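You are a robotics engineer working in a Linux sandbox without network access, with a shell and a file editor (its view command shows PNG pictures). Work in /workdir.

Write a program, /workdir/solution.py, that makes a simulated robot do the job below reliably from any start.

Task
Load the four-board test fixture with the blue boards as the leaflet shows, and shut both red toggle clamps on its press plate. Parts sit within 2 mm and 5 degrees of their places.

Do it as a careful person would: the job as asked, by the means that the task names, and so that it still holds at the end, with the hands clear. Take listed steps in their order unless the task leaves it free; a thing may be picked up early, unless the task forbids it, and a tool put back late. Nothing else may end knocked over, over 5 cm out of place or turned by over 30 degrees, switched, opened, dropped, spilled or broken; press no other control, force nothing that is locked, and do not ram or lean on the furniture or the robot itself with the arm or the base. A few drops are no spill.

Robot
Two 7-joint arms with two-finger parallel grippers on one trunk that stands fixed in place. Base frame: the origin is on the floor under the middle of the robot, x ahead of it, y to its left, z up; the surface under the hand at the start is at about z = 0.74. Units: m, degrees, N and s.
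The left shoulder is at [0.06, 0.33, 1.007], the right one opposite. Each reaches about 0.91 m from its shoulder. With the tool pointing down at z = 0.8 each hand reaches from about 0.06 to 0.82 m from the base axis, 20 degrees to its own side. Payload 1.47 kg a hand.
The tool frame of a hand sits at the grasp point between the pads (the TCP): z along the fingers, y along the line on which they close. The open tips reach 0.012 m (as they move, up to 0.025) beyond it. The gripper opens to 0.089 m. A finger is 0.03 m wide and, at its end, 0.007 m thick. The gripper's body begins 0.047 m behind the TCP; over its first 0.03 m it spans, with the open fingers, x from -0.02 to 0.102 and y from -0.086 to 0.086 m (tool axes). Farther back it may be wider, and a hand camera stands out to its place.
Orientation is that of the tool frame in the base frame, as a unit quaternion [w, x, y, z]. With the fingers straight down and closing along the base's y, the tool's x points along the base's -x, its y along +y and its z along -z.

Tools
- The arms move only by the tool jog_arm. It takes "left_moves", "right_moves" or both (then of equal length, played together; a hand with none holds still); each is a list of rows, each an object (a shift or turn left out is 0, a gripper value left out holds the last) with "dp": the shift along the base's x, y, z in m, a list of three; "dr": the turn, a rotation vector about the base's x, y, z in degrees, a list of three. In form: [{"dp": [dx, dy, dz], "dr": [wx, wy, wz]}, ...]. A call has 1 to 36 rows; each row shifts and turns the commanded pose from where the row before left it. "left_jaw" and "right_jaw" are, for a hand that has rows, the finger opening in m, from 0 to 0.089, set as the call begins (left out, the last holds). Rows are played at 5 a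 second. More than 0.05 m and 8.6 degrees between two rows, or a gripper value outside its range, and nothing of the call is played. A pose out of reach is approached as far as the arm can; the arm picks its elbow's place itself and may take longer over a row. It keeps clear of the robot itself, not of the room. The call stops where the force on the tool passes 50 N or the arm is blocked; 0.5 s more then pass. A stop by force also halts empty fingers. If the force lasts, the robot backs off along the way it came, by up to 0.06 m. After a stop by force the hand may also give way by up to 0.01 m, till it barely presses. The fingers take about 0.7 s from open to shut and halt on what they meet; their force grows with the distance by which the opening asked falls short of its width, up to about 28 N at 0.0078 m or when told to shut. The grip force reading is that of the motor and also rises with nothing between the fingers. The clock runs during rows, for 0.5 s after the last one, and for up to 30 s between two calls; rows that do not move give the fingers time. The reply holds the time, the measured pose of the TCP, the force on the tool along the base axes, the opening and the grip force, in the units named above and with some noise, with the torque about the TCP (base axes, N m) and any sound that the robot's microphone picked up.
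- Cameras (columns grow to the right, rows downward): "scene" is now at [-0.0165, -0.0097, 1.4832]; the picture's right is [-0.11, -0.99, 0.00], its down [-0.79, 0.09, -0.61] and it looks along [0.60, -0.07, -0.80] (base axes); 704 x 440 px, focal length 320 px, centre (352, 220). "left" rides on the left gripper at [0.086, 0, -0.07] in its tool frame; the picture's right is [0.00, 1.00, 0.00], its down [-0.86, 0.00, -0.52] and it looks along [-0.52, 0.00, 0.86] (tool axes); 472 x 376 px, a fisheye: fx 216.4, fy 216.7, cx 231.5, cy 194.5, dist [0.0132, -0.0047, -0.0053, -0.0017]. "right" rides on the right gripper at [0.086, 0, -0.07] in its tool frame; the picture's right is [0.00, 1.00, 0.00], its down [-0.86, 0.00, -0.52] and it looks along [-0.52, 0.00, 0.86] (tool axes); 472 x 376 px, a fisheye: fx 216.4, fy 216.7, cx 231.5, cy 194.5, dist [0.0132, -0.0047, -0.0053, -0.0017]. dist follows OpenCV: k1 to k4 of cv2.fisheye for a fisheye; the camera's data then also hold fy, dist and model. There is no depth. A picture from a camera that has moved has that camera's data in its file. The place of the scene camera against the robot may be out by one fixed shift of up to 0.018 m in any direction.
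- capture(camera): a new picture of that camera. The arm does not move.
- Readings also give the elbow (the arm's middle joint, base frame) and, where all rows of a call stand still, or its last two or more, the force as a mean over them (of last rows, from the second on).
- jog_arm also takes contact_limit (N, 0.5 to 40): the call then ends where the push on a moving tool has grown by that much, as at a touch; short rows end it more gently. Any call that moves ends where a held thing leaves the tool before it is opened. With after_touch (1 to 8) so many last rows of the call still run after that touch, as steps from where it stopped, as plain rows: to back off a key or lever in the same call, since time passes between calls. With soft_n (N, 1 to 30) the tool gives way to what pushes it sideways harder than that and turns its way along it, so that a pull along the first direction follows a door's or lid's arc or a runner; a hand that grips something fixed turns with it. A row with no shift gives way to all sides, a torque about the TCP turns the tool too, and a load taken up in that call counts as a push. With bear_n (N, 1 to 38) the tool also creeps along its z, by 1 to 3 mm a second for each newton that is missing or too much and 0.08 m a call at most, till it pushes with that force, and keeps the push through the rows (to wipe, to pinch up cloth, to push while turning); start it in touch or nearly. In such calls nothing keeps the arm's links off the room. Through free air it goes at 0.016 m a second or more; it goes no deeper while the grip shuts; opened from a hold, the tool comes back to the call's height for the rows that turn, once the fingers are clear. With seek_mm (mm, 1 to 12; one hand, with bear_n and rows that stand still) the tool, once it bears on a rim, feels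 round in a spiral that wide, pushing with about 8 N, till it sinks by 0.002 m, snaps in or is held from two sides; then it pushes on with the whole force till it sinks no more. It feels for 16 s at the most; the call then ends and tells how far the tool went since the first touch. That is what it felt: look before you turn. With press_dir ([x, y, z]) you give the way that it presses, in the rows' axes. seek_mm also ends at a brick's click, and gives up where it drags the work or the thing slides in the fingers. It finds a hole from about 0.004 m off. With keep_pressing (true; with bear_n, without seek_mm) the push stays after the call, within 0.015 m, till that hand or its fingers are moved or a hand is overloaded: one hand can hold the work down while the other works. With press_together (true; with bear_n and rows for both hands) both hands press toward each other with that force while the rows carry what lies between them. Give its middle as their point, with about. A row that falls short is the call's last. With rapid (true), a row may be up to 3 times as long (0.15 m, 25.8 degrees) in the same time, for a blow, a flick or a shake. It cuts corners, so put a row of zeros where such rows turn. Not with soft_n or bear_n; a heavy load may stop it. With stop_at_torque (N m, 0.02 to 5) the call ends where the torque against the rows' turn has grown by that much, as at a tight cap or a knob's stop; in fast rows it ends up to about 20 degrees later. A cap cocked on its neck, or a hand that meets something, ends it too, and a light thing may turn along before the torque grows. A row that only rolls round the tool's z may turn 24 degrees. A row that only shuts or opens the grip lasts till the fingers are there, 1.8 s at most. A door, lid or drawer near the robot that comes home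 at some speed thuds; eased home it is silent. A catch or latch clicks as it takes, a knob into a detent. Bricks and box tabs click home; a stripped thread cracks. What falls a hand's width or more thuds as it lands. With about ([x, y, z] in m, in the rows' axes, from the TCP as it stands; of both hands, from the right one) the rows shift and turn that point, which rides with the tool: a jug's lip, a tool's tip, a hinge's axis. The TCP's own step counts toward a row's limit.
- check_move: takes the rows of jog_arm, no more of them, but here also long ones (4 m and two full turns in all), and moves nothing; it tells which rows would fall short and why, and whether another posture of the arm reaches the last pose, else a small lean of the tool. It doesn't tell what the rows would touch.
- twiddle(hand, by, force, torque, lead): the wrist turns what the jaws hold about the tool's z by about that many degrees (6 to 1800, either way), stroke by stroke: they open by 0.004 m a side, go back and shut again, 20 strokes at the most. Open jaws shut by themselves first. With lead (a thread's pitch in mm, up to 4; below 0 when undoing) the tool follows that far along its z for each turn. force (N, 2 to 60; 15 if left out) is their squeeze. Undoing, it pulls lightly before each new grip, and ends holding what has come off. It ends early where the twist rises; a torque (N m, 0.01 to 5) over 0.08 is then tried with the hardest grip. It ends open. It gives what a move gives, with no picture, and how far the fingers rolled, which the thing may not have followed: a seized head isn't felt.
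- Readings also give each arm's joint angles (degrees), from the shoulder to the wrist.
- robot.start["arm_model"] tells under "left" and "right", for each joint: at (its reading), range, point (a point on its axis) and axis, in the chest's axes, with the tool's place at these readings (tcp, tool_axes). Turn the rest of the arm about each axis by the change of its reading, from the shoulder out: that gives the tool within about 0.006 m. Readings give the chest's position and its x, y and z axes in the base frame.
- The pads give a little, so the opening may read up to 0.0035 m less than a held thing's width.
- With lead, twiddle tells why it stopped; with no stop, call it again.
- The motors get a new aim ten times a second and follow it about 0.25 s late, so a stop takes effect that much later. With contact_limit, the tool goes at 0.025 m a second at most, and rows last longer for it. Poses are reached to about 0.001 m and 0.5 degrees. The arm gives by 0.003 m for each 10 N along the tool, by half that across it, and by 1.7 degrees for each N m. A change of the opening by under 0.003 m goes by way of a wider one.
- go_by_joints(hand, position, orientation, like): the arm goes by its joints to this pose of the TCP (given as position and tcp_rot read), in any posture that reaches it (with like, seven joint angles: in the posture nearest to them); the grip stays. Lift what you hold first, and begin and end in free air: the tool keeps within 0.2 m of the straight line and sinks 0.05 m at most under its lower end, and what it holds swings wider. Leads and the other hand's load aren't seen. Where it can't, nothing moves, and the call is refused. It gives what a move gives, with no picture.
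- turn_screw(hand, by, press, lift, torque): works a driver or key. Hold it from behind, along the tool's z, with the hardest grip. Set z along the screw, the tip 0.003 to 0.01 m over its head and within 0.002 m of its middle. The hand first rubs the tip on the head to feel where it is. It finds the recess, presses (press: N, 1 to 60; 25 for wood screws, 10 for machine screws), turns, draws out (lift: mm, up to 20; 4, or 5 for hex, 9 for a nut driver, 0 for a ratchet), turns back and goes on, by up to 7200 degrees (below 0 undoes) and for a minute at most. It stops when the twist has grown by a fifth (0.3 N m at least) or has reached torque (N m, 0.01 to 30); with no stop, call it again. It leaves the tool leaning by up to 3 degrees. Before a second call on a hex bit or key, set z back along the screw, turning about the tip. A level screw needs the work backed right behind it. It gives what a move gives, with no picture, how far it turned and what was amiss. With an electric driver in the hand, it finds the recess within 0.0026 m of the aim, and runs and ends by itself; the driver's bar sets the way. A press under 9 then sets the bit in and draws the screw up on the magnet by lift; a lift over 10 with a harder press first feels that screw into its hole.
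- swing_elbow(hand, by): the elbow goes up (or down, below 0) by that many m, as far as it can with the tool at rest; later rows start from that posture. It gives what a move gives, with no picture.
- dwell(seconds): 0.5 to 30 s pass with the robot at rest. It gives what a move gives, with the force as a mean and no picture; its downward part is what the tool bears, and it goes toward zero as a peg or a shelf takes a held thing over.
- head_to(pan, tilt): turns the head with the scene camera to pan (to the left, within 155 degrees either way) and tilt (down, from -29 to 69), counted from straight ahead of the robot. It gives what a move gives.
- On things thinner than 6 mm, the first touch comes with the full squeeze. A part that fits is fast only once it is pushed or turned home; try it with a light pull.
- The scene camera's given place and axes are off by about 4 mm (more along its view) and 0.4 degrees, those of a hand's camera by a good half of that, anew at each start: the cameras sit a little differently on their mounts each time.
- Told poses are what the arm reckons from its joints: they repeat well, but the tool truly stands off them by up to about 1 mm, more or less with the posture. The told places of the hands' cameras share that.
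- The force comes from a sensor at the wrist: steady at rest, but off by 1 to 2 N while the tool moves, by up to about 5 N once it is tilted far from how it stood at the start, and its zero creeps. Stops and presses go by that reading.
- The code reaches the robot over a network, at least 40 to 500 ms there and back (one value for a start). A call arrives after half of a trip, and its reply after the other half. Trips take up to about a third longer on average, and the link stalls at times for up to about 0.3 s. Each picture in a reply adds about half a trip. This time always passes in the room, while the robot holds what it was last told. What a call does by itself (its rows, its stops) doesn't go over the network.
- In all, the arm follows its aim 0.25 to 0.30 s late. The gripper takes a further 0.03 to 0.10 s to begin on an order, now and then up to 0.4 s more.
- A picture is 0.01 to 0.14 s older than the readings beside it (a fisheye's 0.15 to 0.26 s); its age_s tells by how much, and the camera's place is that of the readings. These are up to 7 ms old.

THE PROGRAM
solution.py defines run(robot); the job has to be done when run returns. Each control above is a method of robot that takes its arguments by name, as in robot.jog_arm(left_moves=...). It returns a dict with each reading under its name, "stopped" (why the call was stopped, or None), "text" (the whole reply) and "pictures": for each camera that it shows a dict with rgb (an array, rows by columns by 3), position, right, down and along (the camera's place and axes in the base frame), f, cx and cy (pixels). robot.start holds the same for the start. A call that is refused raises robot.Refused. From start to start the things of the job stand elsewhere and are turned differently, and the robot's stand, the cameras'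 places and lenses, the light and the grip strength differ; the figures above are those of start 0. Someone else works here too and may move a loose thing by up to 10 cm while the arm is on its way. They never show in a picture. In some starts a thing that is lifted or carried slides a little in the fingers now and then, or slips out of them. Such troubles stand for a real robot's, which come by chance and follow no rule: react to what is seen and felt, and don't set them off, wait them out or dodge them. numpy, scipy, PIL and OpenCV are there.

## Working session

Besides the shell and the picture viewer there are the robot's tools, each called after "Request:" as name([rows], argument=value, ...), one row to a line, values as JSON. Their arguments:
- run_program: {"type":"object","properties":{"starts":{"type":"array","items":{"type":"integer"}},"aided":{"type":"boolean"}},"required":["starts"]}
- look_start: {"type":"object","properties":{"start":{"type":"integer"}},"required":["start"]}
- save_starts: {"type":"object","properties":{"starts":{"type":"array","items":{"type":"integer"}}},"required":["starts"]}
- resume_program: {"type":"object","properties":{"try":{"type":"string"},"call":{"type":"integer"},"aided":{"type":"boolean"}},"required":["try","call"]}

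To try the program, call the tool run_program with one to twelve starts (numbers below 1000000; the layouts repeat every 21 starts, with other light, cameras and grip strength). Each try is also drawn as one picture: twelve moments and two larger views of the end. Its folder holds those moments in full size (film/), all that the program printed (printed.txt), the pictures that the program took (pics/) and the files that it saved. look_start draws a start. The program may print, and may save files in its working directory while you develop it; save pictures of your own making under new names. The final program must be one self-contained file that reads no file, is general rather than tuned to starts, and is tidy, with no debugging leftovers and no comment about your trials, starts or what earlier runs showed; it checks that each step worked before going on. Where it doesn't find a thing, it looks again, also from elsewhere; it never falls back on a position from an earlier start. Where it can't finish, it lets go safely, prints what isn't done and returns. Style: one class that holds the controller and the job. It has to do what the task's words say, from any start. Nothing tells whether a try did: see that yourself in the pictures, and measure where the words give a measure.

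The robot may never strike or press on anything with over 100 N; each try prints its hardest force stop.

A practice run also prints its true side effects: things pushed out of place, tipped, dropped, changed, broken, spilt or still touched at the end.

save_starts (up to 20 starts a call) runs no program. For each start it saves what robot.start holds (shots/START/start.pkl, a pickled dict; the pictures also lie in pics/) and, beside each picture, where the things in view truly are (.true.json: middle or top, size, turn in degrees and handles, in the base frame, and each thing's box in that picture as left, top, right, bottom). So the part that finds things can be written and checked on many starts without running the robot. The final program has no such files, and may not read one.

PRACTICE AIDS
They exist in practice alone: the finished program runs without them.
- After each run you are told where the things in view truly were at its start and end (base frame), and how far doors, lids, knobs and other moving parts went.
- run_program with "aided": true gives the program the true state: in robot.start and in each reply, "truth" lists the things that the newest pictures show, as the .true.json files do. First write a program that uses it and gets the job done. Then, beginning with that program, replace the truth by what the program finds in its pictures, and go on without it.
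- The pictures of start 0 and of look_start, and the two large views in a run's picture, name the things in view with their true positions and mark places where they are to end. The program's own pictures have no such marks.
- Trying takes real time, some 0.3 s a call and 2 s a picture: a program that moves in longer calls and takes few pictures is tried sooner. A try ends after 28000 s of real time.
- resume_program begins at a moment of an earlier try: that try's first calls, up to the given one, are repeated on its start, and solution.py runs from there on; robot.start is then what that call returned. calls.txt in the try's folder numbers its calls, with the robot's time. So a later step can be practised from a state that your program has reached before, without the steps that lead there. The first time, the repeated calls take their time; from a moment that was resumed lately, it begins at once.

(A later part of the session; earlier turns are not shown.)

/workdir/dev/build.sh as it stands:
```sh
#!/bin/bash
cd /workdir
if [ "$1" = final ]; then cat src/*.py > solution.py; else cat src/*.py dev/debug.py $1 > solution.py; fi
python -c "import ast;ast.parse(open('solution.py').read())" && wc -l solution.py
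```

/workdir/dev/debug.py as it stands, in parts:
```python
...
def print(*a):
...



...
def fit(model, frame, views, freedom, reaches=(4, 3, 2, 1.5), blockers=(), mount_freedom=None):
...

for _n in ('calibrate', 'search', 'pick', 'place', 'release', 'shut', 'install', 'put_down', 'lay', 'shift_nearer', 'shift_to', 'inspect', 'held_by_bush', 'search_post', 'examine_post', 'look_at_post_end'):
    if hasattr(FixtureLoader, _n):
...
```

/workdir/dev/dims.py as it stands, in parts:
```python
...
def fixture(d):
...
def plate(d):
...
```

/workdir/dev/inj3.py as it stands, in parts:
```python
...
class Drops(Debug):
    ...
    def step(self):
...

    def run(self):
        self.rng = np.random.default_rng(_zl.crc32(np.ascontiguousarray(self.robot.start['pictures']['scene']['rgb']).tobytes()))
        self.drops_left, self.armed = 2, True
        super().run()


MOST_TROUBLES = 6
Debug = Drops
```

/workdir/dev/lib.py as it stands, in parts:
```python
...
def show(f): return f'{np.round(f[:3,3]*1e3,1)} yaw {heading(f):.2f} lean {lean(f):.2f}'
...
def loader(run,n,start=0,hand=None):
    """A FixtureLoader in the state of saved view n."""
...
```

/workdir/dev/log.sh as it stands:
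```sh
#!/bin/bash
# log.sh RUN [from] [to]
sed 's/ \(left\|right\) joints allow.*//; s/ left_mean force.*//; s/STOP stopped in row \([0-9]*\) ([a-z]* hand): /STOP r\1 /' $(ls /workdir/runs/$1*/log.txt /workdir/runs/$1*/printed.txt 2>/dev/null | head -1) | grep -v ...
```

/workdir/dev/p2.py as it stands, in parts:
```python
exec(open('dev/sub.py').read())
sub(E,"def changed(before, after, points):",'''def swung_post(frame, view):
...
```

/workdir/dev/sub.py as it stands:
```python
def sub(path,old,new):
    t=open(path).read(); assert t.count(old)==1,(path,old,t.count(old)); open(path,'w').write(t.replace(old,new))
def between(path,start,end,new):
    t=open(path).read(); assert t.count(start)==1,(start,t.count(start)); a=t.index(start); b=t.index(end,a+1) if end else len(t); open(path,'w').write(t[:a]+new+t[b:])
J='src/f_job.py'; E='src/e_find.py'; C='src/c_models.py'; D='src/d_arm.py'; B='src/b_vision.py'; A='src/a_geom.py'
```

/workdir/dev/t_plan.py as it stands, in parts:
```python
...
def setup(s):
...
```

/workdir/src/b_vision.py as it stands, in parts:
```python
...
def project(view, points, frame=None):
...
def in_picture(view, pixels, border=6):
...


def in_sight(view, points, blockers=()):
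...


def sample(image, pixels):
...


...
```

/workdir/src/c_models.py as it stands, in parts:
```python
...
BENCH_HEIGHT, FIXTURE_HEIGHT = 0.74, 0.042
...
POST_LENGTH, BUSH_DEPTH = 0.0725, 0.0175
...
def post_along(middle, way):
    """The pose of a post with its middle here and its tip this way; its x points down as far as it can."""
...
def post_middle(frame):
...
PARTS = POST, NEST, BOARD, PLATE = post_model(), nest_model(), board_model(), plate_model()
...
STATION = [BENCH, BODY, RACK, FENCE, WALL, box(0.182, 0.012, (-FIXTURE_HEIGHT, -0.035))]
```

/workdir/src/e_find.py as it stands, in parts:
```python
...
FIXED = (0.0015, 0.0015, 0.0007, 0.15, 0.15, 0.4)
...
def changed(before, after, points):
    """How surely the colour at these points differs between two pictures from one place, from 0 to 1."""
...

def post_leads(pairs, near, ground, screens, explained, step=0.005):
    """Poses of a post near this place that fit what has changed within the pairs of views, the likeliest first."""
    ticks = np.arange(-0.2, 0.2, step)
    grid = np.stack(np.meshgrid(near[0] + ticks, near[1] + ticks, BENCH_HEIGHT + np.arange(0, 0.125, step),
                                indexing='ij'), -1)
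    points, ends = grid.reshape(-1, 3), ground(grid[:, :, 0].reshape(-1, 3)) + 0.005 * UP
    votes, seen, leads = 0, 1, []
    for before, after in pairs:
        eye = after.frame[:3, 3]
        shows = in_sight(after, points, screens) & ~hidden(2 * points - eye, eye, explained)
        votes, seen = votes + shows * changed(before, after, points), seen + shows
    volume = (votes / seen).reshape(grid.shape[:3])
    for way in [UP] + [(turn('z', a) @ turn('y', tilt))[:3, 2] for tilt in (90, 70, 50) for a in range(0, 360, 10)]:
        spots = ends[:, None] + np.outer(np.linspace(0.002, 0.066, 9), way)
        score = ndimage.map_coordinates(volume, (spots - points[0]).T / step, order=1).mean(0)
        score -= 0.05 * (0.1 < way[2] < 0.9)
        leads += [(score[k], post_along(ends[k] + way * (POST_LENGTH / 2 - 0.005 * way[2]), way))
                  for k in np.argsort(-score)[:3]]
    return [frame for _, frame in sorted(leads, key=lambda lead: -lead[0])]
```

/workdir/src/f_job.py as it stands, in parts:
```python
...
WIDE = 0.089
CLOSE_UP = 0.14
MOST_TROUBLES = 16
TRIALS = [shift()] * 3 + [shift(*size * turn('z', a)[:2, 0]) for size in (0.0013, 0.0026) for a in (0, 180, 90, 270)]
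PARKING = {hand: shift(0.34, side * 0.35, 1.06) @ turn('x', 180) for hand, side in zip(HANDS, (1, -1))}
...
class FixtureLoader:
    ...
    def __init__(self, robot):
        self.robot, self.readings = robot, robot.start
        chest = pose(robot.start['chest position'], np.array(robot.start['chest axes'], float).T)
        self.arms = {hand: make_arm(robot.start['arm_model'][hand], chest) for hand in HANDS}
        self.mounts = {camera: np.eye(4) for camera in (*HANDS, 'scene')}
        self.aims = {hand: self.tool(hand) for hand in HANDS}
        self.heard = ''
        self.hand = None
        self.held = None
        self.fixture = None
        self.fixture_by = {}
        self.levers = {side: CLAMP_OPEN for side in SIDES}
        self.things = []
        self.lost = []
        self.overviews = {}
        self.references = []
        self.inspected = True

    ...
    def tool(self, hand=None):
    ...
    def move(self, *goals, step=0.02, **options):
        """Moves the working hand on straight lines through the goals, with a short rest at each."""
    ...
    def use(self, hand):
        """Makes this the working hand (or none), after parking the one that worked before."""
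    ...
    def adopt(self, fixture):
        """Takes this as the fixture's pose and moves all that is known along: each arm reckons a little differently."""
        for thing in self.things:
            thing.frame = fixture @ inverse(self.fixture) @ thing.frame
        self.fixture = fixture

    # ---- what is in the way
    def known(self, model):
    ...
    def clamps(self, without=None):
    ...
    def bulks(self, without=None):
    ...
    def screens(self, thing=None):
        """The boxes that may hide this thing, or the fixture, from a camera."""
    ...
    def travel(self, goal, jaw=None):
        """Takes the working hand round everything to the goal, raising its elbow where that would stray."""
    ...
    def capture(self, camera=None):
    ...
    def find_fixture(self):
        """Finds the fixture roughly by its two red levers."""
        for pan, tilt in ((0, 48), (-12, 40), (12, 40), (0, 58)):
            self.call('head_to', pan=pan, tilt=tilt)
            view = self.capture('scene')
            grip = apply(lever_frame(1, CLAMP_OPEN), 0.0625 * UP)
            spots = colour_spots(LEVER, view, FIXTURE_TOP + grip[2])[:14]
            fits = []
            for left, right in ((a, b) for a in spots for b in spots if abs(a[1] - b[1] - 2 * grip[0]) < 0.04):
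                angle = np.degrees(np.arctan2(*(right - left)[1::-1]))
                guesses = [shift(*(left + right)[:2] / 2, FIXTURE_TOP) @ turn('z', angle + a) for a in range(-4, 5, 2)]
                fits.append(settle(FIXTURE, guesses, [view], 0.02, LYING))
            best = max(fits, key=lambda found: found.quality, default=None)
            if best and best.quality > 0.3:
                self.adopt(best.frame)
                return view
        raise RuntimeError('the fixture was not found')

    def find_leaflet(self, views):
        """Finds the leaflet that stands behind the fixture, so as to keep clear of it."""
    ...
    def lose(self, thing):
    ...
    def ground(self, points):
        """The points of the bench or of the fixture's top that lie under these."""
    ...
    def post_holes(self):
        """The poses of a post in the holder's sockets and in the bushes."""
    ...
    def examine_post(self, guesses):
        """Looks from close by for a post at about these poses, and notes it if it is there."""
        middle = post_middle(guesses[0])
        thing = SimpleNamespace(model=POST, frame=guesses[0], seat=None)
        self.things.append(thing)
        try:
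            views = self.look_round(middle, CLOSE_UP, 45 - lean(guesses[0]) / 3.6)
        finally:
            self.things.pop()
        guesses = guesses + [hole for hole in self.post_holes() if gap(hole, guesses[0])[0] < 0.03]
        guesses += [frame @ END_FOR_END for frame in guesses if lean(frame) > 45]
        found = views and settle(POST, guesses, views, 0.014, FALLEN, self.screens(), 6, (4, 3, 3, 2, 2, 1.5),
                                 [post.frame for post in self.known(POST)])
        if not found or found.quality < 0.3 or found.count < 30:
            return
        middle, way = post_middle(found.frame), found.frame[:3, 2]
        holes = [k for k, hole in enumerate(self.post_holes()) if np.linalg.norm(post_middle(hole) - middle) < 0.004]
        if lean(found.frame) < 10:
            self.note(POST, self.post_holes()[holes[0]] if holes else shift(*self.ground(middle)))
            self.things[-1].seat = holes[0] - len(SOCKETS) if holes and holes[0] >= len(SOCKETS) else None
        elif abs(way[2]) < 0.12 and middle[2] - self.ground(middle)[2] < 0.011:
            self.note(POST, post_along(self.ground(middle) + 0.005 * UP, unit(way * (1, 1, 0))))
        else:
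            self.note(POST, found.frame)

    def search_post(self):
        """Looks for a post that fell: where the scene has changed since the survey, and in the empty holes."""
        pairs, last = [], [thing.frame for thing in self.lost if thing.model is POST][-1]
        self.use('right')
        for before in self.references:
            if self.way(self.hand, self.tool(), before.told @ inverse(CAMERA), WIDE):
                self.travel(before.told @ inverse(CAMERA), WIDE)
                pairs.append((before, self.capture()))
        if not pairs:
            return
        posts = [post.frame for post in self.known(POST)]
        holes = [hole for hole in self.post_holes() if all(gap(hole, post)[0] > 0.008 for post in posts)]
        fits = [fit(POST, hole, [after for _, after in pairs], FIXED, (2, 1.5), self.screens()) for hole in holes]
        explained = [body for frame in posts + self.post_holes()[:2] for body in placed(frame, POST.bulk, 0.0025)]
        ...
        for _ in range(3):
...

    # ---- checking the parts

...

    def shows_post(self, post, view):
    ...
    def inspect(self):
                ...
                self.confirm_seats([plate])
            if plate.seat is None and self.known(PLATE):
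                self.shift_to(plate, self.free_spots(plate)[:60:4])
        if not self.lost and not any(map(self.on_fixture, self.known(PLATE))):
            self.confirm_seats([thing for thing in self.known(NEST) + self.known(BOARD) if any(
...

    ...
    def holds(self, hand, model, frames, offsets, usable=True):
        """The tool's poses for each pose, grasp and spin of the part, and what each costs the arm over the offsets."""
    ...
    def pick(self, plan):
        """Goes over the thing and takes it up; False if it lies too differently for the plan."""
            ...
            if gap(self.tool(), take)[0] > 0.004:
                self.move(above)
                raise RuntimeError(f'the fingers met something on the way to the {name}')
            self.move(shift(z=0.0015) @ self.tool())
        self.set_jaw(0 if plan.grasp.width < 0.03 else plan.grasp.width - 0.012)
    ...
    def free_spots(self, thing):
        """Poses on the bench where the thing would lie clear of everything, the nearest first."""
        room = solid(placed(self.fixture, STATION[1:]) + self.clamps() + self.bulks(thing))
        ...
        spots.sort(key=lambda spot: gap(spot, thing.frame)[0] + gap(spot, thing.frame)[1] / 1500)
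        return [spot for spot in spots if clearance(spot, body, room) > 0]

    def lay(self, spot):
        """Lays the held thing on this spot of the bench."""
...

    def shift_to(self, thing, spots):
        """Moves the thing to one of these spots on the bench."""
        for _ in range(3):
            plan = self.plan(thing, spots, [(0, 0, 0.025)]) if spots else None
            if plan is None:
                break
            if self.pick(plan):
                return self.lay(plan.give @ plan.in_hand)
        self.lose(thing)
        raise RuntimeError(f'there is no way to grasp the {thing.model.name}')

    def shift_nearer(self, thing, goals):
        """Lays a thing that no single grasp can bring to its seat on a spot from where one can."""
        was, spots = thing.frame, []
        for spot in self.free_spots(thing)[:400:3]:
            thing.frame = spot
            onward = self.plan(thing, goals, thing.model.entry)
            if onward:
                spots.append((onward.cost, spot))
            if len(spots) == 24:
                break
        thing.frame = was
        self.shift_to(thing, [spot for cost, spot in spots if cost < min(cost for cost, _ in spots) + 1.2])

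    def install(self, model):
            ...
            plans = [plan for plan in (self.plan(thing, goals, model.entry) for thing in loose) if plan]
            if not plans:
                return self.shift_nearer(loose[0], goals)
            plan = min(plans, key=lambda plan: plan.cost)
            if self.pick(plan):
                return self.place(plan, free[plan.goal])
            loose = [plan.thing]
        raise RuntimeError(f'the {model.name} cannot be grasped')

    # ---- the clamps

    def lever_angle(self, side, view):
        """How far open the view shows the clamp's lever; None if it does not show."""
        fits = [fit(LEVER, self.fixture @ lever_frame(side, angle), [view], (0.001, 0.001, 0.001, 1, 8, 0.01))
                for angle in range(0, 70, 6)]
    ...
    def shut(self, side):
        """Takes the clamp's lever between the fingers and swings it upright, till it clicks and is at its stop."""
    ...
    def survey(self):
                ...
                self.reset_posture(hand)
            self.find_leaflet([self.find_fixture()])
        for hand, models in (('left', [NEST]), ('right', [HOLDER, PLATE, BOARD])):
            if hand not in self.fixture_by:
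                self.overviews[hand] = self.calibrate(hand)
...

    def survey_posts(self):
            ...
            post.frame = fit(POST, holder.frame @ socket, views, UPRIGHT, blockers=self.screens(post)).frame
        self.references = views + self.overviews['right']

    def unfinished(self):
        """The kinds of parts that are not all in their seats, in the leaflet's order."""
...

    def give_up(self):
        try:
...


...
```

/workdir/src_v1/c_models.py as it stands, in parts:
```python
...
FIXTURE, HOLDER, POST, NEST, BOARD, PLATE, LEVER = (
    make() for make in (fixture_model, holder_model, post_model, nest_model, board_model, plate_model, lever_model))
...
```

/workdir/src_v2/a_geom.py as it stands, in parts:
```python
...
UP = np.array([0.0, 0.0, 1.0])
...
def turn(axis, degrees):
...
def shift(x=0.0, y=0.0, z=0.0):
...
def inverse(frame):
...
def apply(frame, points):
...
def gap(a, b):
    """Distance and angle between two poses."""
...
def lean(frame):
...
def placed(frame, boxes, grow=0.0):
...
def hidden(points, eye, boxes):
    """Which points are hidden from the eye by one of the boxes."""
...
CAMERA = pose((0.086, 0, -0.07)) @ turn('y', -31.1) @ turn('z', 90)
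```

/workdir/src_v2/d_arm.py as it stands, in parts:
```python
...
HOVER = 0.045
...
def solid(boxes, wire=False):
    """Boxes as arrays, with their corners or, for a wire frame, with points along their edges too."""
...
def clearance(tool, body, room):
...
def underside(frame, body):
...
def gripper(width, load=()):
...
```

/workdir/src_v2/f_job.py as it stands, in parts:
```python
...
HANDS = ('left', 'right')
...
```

```bash
cd /workdir && cat > dev/p3.py <<'EOF'
exec(open('dev/sub.py').read())
between(E,"def post_leads(",None,'''def change_at(points, pairs, screens, explained):
    """How well the pairs of views agree that something new is at each point, apart from the explained boxes."""
    changes = np.array([changed(before, after, points) * in_picture(after, project(after, points))
                        for before, after in pairs])
    some, result = changes.max(0) > 0.2, np.zeros(len(points))
    shows = np.array([in_sight(after, points[some], screens)
                      & ~hidden(2 * points[some] - after.frame[:3, 3], after.frame[:3, 3], explained)
                      for _, after in pairs])
    result[some] = (changes[:, some] * shows).sum(0) / (1 + shows.sum(0))
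    return result


def post_leads(pairs, near, ground, screens, explained, step=0.005):
    """Yields, place by place and the likeliest first, poses of a post that fit what has changed within the pairs."""
    ticks = np.arange(-0.35, 0.35, step)
    grid = np.stack(np.meshgrid(near[0] + ticks, near[1] + ticks, BENCH_HEIGHT + np.arange(0, 0.11, step),
                                indexing='ij'), -1)
    volume = change_at(grid.reshape(-1, 3), pairs, screens, explained).reshape(grid.shape[:3])
    volume *= 1 - np.linalg.norm((grid - near)[..., :2], axis=-1)
    ends = ground(grid[:, :, 0].reshape(-1, 3)) + 0.005 * UP
    ways = [UP] + [(turn('z', a) @ turn('y', tilt))[:3, 2] for tilt in (90, 70, 50) for a in range(0, 360, 10)]
    while True:
        leads = []
        for way in ways:
            spots = ends[:, None] + np.outer(np.linspace(0.002, 0.066, 9), way)
            score = ndimage.map_coordinates(volume, (spots - grid[0, 0, 0]).T / step, order=1).mean(0)
            score -= 0.05 * (0.1 < way[2] < 0.9)
            leads += [(score[k], post_along(ends[k] + way * (POST_LENGTH / 2 - 0.005 * way[2]), way))
                      for k in np.argpartition(-score, 3)[:3]]
        leads = [frame for _, frame in sorted(leads, key=lambda lead: -lead[0])]
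        place = post_middle(leads[0])
        leads = [frame for frame in leads if np.linalg.norm(post_middle(frame) - place) < 0.03]
        yield leads[:20] + [frame for frame in leads[20:] if lean(frame) < 1][:1]
        volume[np.linalg.norm(grid - place, axis=-1) < 0.04] *= 0.3


def is_steel(frame, views, screens):
    """Whether the body of a post at this pose shows in the views, and is neither brown nor blue."""
    axis = apply(frame, np.outer(np.linspace(0.005, 0.062, 20), UP))
    colours = np.vstack([sample(view.rgb, project(view, axis))[in_sight(view, axis, screens)] for view in views])
    return len(colours) > 10 and -0.35 < np.median(colours[:, 0] - colours[:, 2]) < 0.28
''')
sub(J,"        if not found or found.quality < 0.3 or found.count < 30:\n","        if not found or found.quality < 0.38 or found.count < 40 or not is_steel(found.frame, views, self.screens()):\n")
between(J,"    def search_post(self):","    # ---- checking the parts",'''    def look_again(self):
        """Takes the pictures of the survey anew; gives pairs of the old and the new one."""
        pairs = []
        self.use('right')
        for before in self.references:
            if self.way(self.hand, self.tool(), before.told @ inverse(CAMERA), WIDE):
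                self.travel(before.told @ inverse(CAMERA), WIDE)
                pairs.append((before, self.capture()))
        self.use(None)
        return pairs + [(self.head_view, self.capture('scene'))]

    def moved_since_survey(self):
        """The boxes in which things were at the survey and are no longer, or the other way round."""
        now = [(thing.model, thing.frame) for thing in self.things]
        return [body for these, those in ((now, self.surveyed), (self.surveyed, now)) for model, frame in these
                if not any(kind is model and gap(frame, other)[0] < 0.005 for kind, other in those)
                for body in placed(frame, model.bulk, 0.0025)]

    def search_post(self):
        """Looks for a lost post: where it last lay, in the empty holes, and where the scene has changed."""
        posts = [post.frame for post in self.known(POST)]
        last = [thing.frame for thing in self.lost if thing.model is POST][-1]

        def leads():
            if underside(last, solid(POST.bulk)) < self.ground(post_middle(last))[2] + 0.008:
                yield [last]
            pairs = self.look_again()
            for hole in self.post_holes():
                if all(gap(hole, post)[0] > 0.008 for post in posts) and fit(
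                        POST, hole, [after for _, after in pairs], FIXED, (2, 1.5), self.screens()).quality > 0.4:
                    yield [hole]
            yield from post_leads(pairs, post_middle(last), self.ground, self.screens(), self.moved_since_survey())

        for _, guesses in zip(range(6), leads()):
            self.examine_post(guesses)
            if len(self.known(POST)) > len(posts):
                break

''')
sub(J,'''        self.references = []
''','''        self.head_view = None
        self.references = []
        self.surveyed = []
''')
sub(J,'''        self.references = views + self.overviews['right']
''','''        self.references = views + self.overviews['right']
        self.surveyed = [(thing.model, thing.frame) for thing in self.things]
''')
sub(J,'''                self.adopt(best.frame)
                return view
''','''                self.fixture, self.head_view = best.frame, view
                return
''')
sub(J,'''            self.find_leaflet([self.find_fixture()])
''','''            self.find_fixture()
            self.find_leaflet([self.head_view])
''')
sub(J,'''        for thing in self.things:
            thing.frame = fixture @ inverse(self.fixture) @ thing.frame
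        self.fixture = fixture
''','''        for thing in (*self.things, self.head_view):
            thing.frame = fixture @ inverse(self.fixture) @ thing.frame
        self.fixture, self.mounts['scene'] = fixture, inverse(self.head_view.told) @ self.head_view.frame
''')
sub(J,'''                self.move(above)
                raise RuntimeError(f'the fingers met''','''                self.move(above)
                self.lose(thing)
                raise RuntimeError(f'the fingers met''')
sub(J,'''            if not plans:
                return self.shift_nearer(loose[0], goals)
''','''            if not plans:
                return self.shift_nearer(loose[0], goals)
''')
between(J,"    def shift_to(self, thing, spots):","    def shift_nearer(self",'''    def shift_to(self, thing, spots):
        """Moves the thing to one of these spots on the bench; False if there is no way to grasp it."""
        for _ in range(3):
            plan = self.plan(thing, spots, [(0, 0, 0.025)]) if spots else None
            if plan is None:
                break
            if self.pick(plan):
                self.lay(plan.give @ plan.in_hand)
                return True
        return False

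    def make_room(self, thing):
        """Lays aside the nearest loose part that may keep the fingers from the thing; False if there is none."""
        body = solid(placed(thing.frame, thing.model.bulk), wire=True)

        def apart(model, frame):
            return clearance(shift(), body, solid(placed(frame, model.bulk), wire=True))

        loose = [other for other in self.things if other is not thing and other.seat is None
                 and any(other.model is model for model in PARTS) and apart(other.model, other.frame) < 0.05]
        return any(self.shift_to(other, [spot for spot in self.free_spots(other) if apart(other.model, spot) > 0.07][:90:4])
                   for other in sorted(loose, key=lambda other: apart(other.model, other.frame)))

''')
sub(J,'''        self.shift_to(thing, [spot for cost, spot in spots if cost < min(cost for cost, _ in spots) + 1.2])
''','''        return self.shift_to(thing, [spot for cost, spot in spots if cost < min(cost for cost, _ in spots) + 1.2])
''')
sub(J,'''"""Lays a thing that no single grasp can bring to its seat on a spot from where one can."""''','''"""Lays a thing that no single grasp can bring to its seat on a spot from where one can; False if it cannot."""''')
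sub(J,'''            if not plans:
                return self.shift_nearer(loose[0], goals)
            plan = min(plans, key=lambda plan: plan.cost)
            if self.pick(plan):
                return self.place(plan, free[plan.goal])
            loose = [plan.thing]
        raise RuntimeError(f'the {model.name} cannot be grasped')
''','''            if not plans:
                break
            plan = min(plans, key=lambda plan: plan.cost)
            if self.pick(plan):
                return self.place(plan, free[plan.goal])
            loose = [plan.thing]
        if self.shift_nearer(loose[0], goals):
            return None
        freed = self.make_room(loose[0])
        self.lose(loose[0])
        if not freed:
            raise RuntimeError(f'there is no way to grasp the {model.name}')
''')
sub(J,'''            if plate.seat is None and self.known(PLATE):
                self.shift_to(plate, self.free_spots(plate)[:60:4])
''','''            if plate.seat is None and self.known(PLATE) and not self.shift_to(plate, self.free_spots(plate)[:60:4]):
                self.lose(plate)
                raise RuntimeError('there is no way to grasp the press plate')
''')
EOF
python dev/p3.py; grep -n "def install" -A28 src/f_job.py; sed -i "s/'look_at_post_end')/'look_at_post_end', 'make_room', 'look_again')/" dev/debug.py; W=170 dev/log.sh 019_start1/ 206 215 | cut -c1-170; tail -12 runs/019_start1/log.txt | grep plan | tail -3
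```

```text
811:    def install(self, model):
812-        """Brings one more part of this kind to a free seat; one that lies on the fixture goes first."""
813-        free = [k for k in range(len(model.seats)) if all(thing.seat != k for thing in self.known(model))]
814-        free = free[:1] if model is POST else free
815-        goals = [self.fixture @ model.seats[k] for k in free]
816-        loose = [thing for thing in self.known(model) if thing.seat is None]
817-        loose = list(filter(self.on_fixture, loose)) or loose
818-        if not loose:
819-            raise RuntimeError(f'no {model.name} was found')
820-        for _ in range(3):
821-            plans = [plan for plan in (self.plan(thing, goals, model.entry) for thing in loose) if plan]
822-            if not plans:
823-                break
824-            plan = min(plans, key=lambda plan: plan.cost)
825-            if self.pick(plan):
826-                return self.place(plan, free[plan.goal])
827-            loose = [plan.thing]
828-        if self.shift_nearer(loose[0], goals):
829-            return None
830-        freed = self.make_room(loose[0])
831-        self.lose(loose[0])
832-        if not freed:
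833-            raise RuntimeError(f'there is no way to grasp the {model.name}')
834-
835-    # ---- the clamps
836-
837-    def lever_angle(self, side, view):
838-        """How far open the view shows the clamp's lever; None if it does not show."""
839-        fits = [fit(LEVER, self.fixture @ lever_frame(side, angle), [view], (0.001, 0.001, 0.001, 1, 8, 0.01))
    plan guide post at [373.1 154.9 745. ] yaw -64.17 lean 90.00: left cost 6.01 lean 45/45 w 0.01 goal 0 0.2s
    plan guide post at [313.2 206.4 745. ] yaw -64.17 lean 90.00: right cost 4.92 lean 45/45 w 0.01 goal 0 0.2s
    plan guide post at [ 642.5 -209.8  745. ] yaw -11.31 lean 90.00: None 7.5s
```

```bash
cd /workdir && grep -A400 '== shift_nearer' runs/019_start1/log.txt | grep 'plan guide' | grep -v None | awk '{print $5,$6,$7,$8,$9,$10,$11,$12,$13,$14,$15,$16,$17}' | cut -c1-80; grep -A400 '== shift_nearer' runs/019_start1/log.txt | grep -c 'plan guide'; cat dev/t_plan.py
```

```text
[398. -83.3 745. ] yaw -64.17 lean 90.00: right cost 5.25 lean 45/45
[ 337.7 -203.1 745. ] yaw -64.17 lean 90.00: right cost 6.05 lean
[ 374. -179.4 745. ] yaw -64.17 lean 90.00: left cost 5.37 lean
[372.4 -93.8 745. ] yaw -64.17 lean 90.00: right cost 5.12 lean 45/45
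[ 397.7 -215.8 745. ] yaw -64.17 lean 90.00: right cost 5.74 lean
[ 361.7 -119.4 745. ] yaw -64.17 lean 90.00: right cost 6.12 lean
[ 372.1 -205.1 745. ] yaw -64.17 lean 90.00: left cost 5.67 lean
[ 312.2 -153.6 745. ] yaw -64.17 lean 90.00: right cost 5.41 lean
[312.4 -93.6 745. ] yaw -64.17 lean 90.00: right cost 5.23 lean 45/45
[ 337.7 -215.6 745. ] yaw -64.17 lean 90.00: right cost 5.99 lean
[ 337.5 -275.6 745. ] yaw -64.17 lean 90.00: right cost 5.98 lean
[374.7 60.6 745. ] yaw -64.17 lean 90.00: right cost 5.18 lean 45/45
[424.3 146.1 745. ] yaw -64.17 lean 90.00: left cost 5.47 lean 45/45
[398.7 156.7 745. ] yaw -64.17 lean 90.00: left cost 5.79 lean 45/45
[338.7 156.9 745. ] yaw -64.17 lean 90.00: left cost 6.04 lean 45/45
[398.9 216.7 745. ] yaw -64.17 lean 90.00: left cost 5.79 lean 45/45
[372.9 94.9 745. ] yaw -64.17 lean 90.00: left cost 5.87 lean 45/45
[313. 146.4 745. ] yaw -64.17 lean 90.00: right cost 4.92 lean 45/45
[375. 180.6 745. ] yaw -64.17 lean 90.00: right cost 5.10 lean 45/45
[373.2 206.2 745. ] yaw -64.17 lean 90.00: right cost 4.92 lean 45/45
[302.3 120.8 745. ] yaw -64.17 lean 90.00: right cost 5.11 lean 45/45
[312.9 95.1 745. ] yaw -64.17 lean 90.00: left cost 5.98 lean 45/45
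[373.1 154.9 745. ] yaw -64.17 lean 90.00: left cost 6.01 lean 45/45
[313.2 206.4 745. ] yaw -64.17 lean 90.00: right cost 4.92 lean 45/45
34
exec(open('dev/lib.py').read())
def setup(s):
    st=pickle.load(open(f'shots/{s}/start.pkl','rb')); T=truth(s)
    L=FixtureLoader(SimpleNamespace(start=st))
    pv=np.mean([np.array(t['pivot'])+(0,-.135 if 'first' in t['name'] else .135,0) for t in T if 'toggle' in t['name']],0); L.adopt(shift(pv[0],pv[1],.782)@turn('z',-90)); L.things.append(SimpleNamespace(model=LEAFLET,frame=L.fixture@shift(.017,.113,-.042)@turn('z',-5),seat=None)); L.tool=lambda hand=None: PARKING[hand or L.hand]
    h=L.fixture[:2,3]+(.12,-.3); L.things.append(SimpleNamespace(model=HOLDER,frame=shift(*h,.74)@turn('z',90),seat=None))
    for d in (.025,-.025): L.things.append(SimpleNamespace(model=POST,frame=shift(h[0],h[1]+d,.744),seat=None))
    for t in T:
        m={'timer board':BOARD,'probe nest':NEST,'press plate':PLATE}.get(t['name'])
        if m: L.things.append(SimpleNamespace(model=m,frame=shift(*t['centre'][:2],.74 if m is not BOARD else t['centre'][2]-.009)@turn('z',t['yaw']),seat=None))
    return L
if __name__=='__main__':
  for s in map(int,sys.argv[1:]):
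    L=setup(s); out=f'{s} {L.fixture[:2,3].round(2)}: '; t0=time.time()
    for m in (POST,NEST,BOARD,PLATE):
        free=list(range(len(m.seats)))
        for th in L.known(m):
            fr=free[:1] if m is POST else free
            p=L.plan(th,[L.fixture@m.seats[k] for k in fr],m.entry)
            if p is None: out+=f' {m.name}:NONE'; k=free[0]
            else: k=fr[p.goal]; L.hand=p.hand; out+=f' {m.name.split()[-1][:2]}{k}{p.hand[0]}[{p.cost:.1f} t{180-lean(p.take):.0f}]'
            free.remove(k); th.frame=L.fixture@m.seats[k]
    for side in SIDES:
        try: h,g=L.plan_lever(side); out+=f' lever{h[0]}'
        except RuntimeError: out+=' lever:NONE'
    print(out,round(time.time()-t0,1),flush=True)
```

```bash
cd /workdir && cat > dev/t34.py <<'EOF'
exec(open("/workdir/dev/lib.py").read())
n=max(int(f[-7:-4]) for f in glob.glob('runs/019_start1/v*.pkl'))
L,v=loader('019_start1',n,1)
for t in L.things: print(t.model.name,show(t.frame))
post=[t for t in L.known(POST) if t.seat is None][0]; post.frame=post_along(np.array([.636,-.245,.745]),np.array([-.196,-.98,0]))
for hand in HANDS:
    room=L.room(hand,post); takes,cost=L.holds(hand,POST,[post.frame],[HOVER*UP])
    for k,g in enumerate(POST.grasps):
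        for s in np.where(np.isfinite(cost[0,k]))[0]:
            c=clearance(takes[0,k,s],gripper(g.opening),room)
            if c>0: print(hand,k,g.width,s,f'{cost[0,k,s]:.1f} {c*1e3:.1f} lean {180-lean(takes[0,k,s]):.0f}')
spots=L.free_spots(post); print(len(spots)); t=time.time()
p=L.plan(post,spots[:400:3],[(0,0,.025)]); print(p and (p.cost,p.hand,show(spots[:400:3][p.goal])),time.time()-t)
EOF
python dev/t34.py
```

```text
board [494.  -40.3 746.1] yaw -131.50 lean 3.33
board [357.4  -5.7 739.3] yaw 7.26 lean 2.45
board [649.7 232.4 739. ] yaw -18.07 lean 2.40
board [564.1 221.1 738. ] yaw -91.35 lean 1.35
probe nest [527.7 387.6 739.6] yaw 157.18 lean 0.27
press plate [ 501.2 -337.8  740. ] yaw -152.53 lean 0.10
post holder [ 758.2 -300.5  740.5] yaw 89.82 lean 0.03
guide post [690.6 105.7 764.5] yaw -90.16 lean 0.00
leaflet [760.8  21.5 740.3] yaw -87.71 lean 0.20
guide post [ 642.5 -209.8  745. ] yaw -11.31 lean 90.00
right 48 0.0725 23 2.3 2.6 lean 30
right 51 0.0725 23 1.4 2.6 lean 30
146
None 11.676479816436768
```

```bash
cd /workdir && cat > dev/t35.py <<'EOF'
exec(open('dev/t_plan.py').read().split("if __name__")[0].replace("L.adopt(shift(pv[0],pv[1],.782)@turn('z',-90))","L.fixture=shift(pv[0],pv[1],.782)@turn('z',-90)"))
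out=open(f'dev/map{sys.argv[1]}.txt','w'); rng=np.random.default_rng(int(sys.argv[1]))
for i in range(int(sys.argv[2])):
    s=int(rng.integers(21)); L=setup(s); L.hand='right'
    post=L.known(POST)[0]; body=solid(POST.bulk,wire=True)
    room=solid(placed(L.fixture,STATION[1:])+L.clamps()+L.bulks(post),wire=True)
    while True:
        x,y,a=rng.uniform(-.22,.46),rng.uniform(-.2,.11),rng.uniform(0,360)
        post.frame=post_along(L.ground(apply(L.fixture,(x,y,0)))+.005*UP,turn('z',a)[:3,0])
        if clearance(shift(z=.001)@post.frame,body,room)>0.0005: break
    goals=[L.fixture@POST.seats[int(rng.integers(2))]]; t=time.time(); L.pick=lambda p:True; L.lay=lambda spot:None
    def attempt():
        if L.plan(post,goals,POST.entry): return 'direct'
        if L.shift_nearer(post,goals): return 'shift'
    res=attempt()
    if not res:
        def lay(spot): L.moved.frame=spot
        def pick(p): L.moved=p.thing; return True
        for k in range(2):
            L.pick,L.lay=pick,lay
            if not L.make_room(post): break
            L.pick=lambda p:True; L.lay=lambda spot:None
            res=attempt()
            if res: res='room+'+res; break
    print(s,round(x,3),round(y,3),round(a),res,round(time.time()-t),file=out,flush=True)
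EOF
ls shots | tr '\n' ' '; export OMP_NUM_THREADS=1 OPENBLAS_NUM_THREADS=1; (timeout 560 python dev/t35.py 1 60 & timeout 560 python dev/t35.py 2 60; wait); cat dev/map[12].txt | awk '{print $5}' | sort | uniq -c; grep -h None dev/map[12].txt
```

```text
0 1 10 11 12 13 14 15 16 17 18 19 2 20 3 4 5 6 7 8 9       3 None
     13 direct
      7 room+shift
     43 shift
12 0.215 0.05 347 None 25
12 -0.203 0.009 331 None 63
6 0.128 0.076 279 None 16
```

```bash
cd /workdir && cat > dev/p4.py <<'EOF'
exec(open('dev/sub.py').read())
sub(J,'''        return self.shift_to(thing, [spot for cost, spot in spots if cost < min(cost for cost, _ in spots) + 1.2])
''','''        least = min((cost for cost, _ in spots), default=0)
        return any(self.shift_to(thing, [spot for cost, spot in spots if cost < least + more]) for more in (1.2, np.inf))
''')
sub(J,"        return [spot for spot in spots if clearance(spot, body, room) > 0]\n",
      "        return [spot for spot in spots if all(clearance(shift(z=z) @ spot, body, room) > 0 for z in (0, 0.07))]\n")
sub(J,'"""Poses on the bench where the thing would lie clear of everything, the nearest first."""','"""Poses on the bench where the thing would lie clear of everything and in the open, the nearest first."""')
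between(J,"    def run(self):","    def give_up(self):",'''    def run(self):
        troubles = 0
        for _ in range(MOST_STEPS):
            try:
                if not self.step():
                    return print('The fixture is loaded and both clamps are shut.')
            except RuntimeError as trouble:
                print(f'Trouble: {trouble}.')
                self.inspected = self.fixture is None or not self.unfinished()
                troubles += 1
                if troubles == MOST_TROUBLES:
                    break
        return self.give_up()

''')
sub(J,"MOST_TROUBLES = 16\n","MOST_STEPS, MOST_TROUBLES = 100, 20\n")
EOF
python dev/p4.py && sed -i "s/L.adopt(shift(pv\[0\],pv\[1\],.782)@turn('z',-90))/L.fixture=shift(pv[0],pv[1],.782)@turn('z',-90)/" dev/t_plan.py && dev/build.sh dev/inj3.py && cp -r src src_v3
```

```text
2022 solution.py
```

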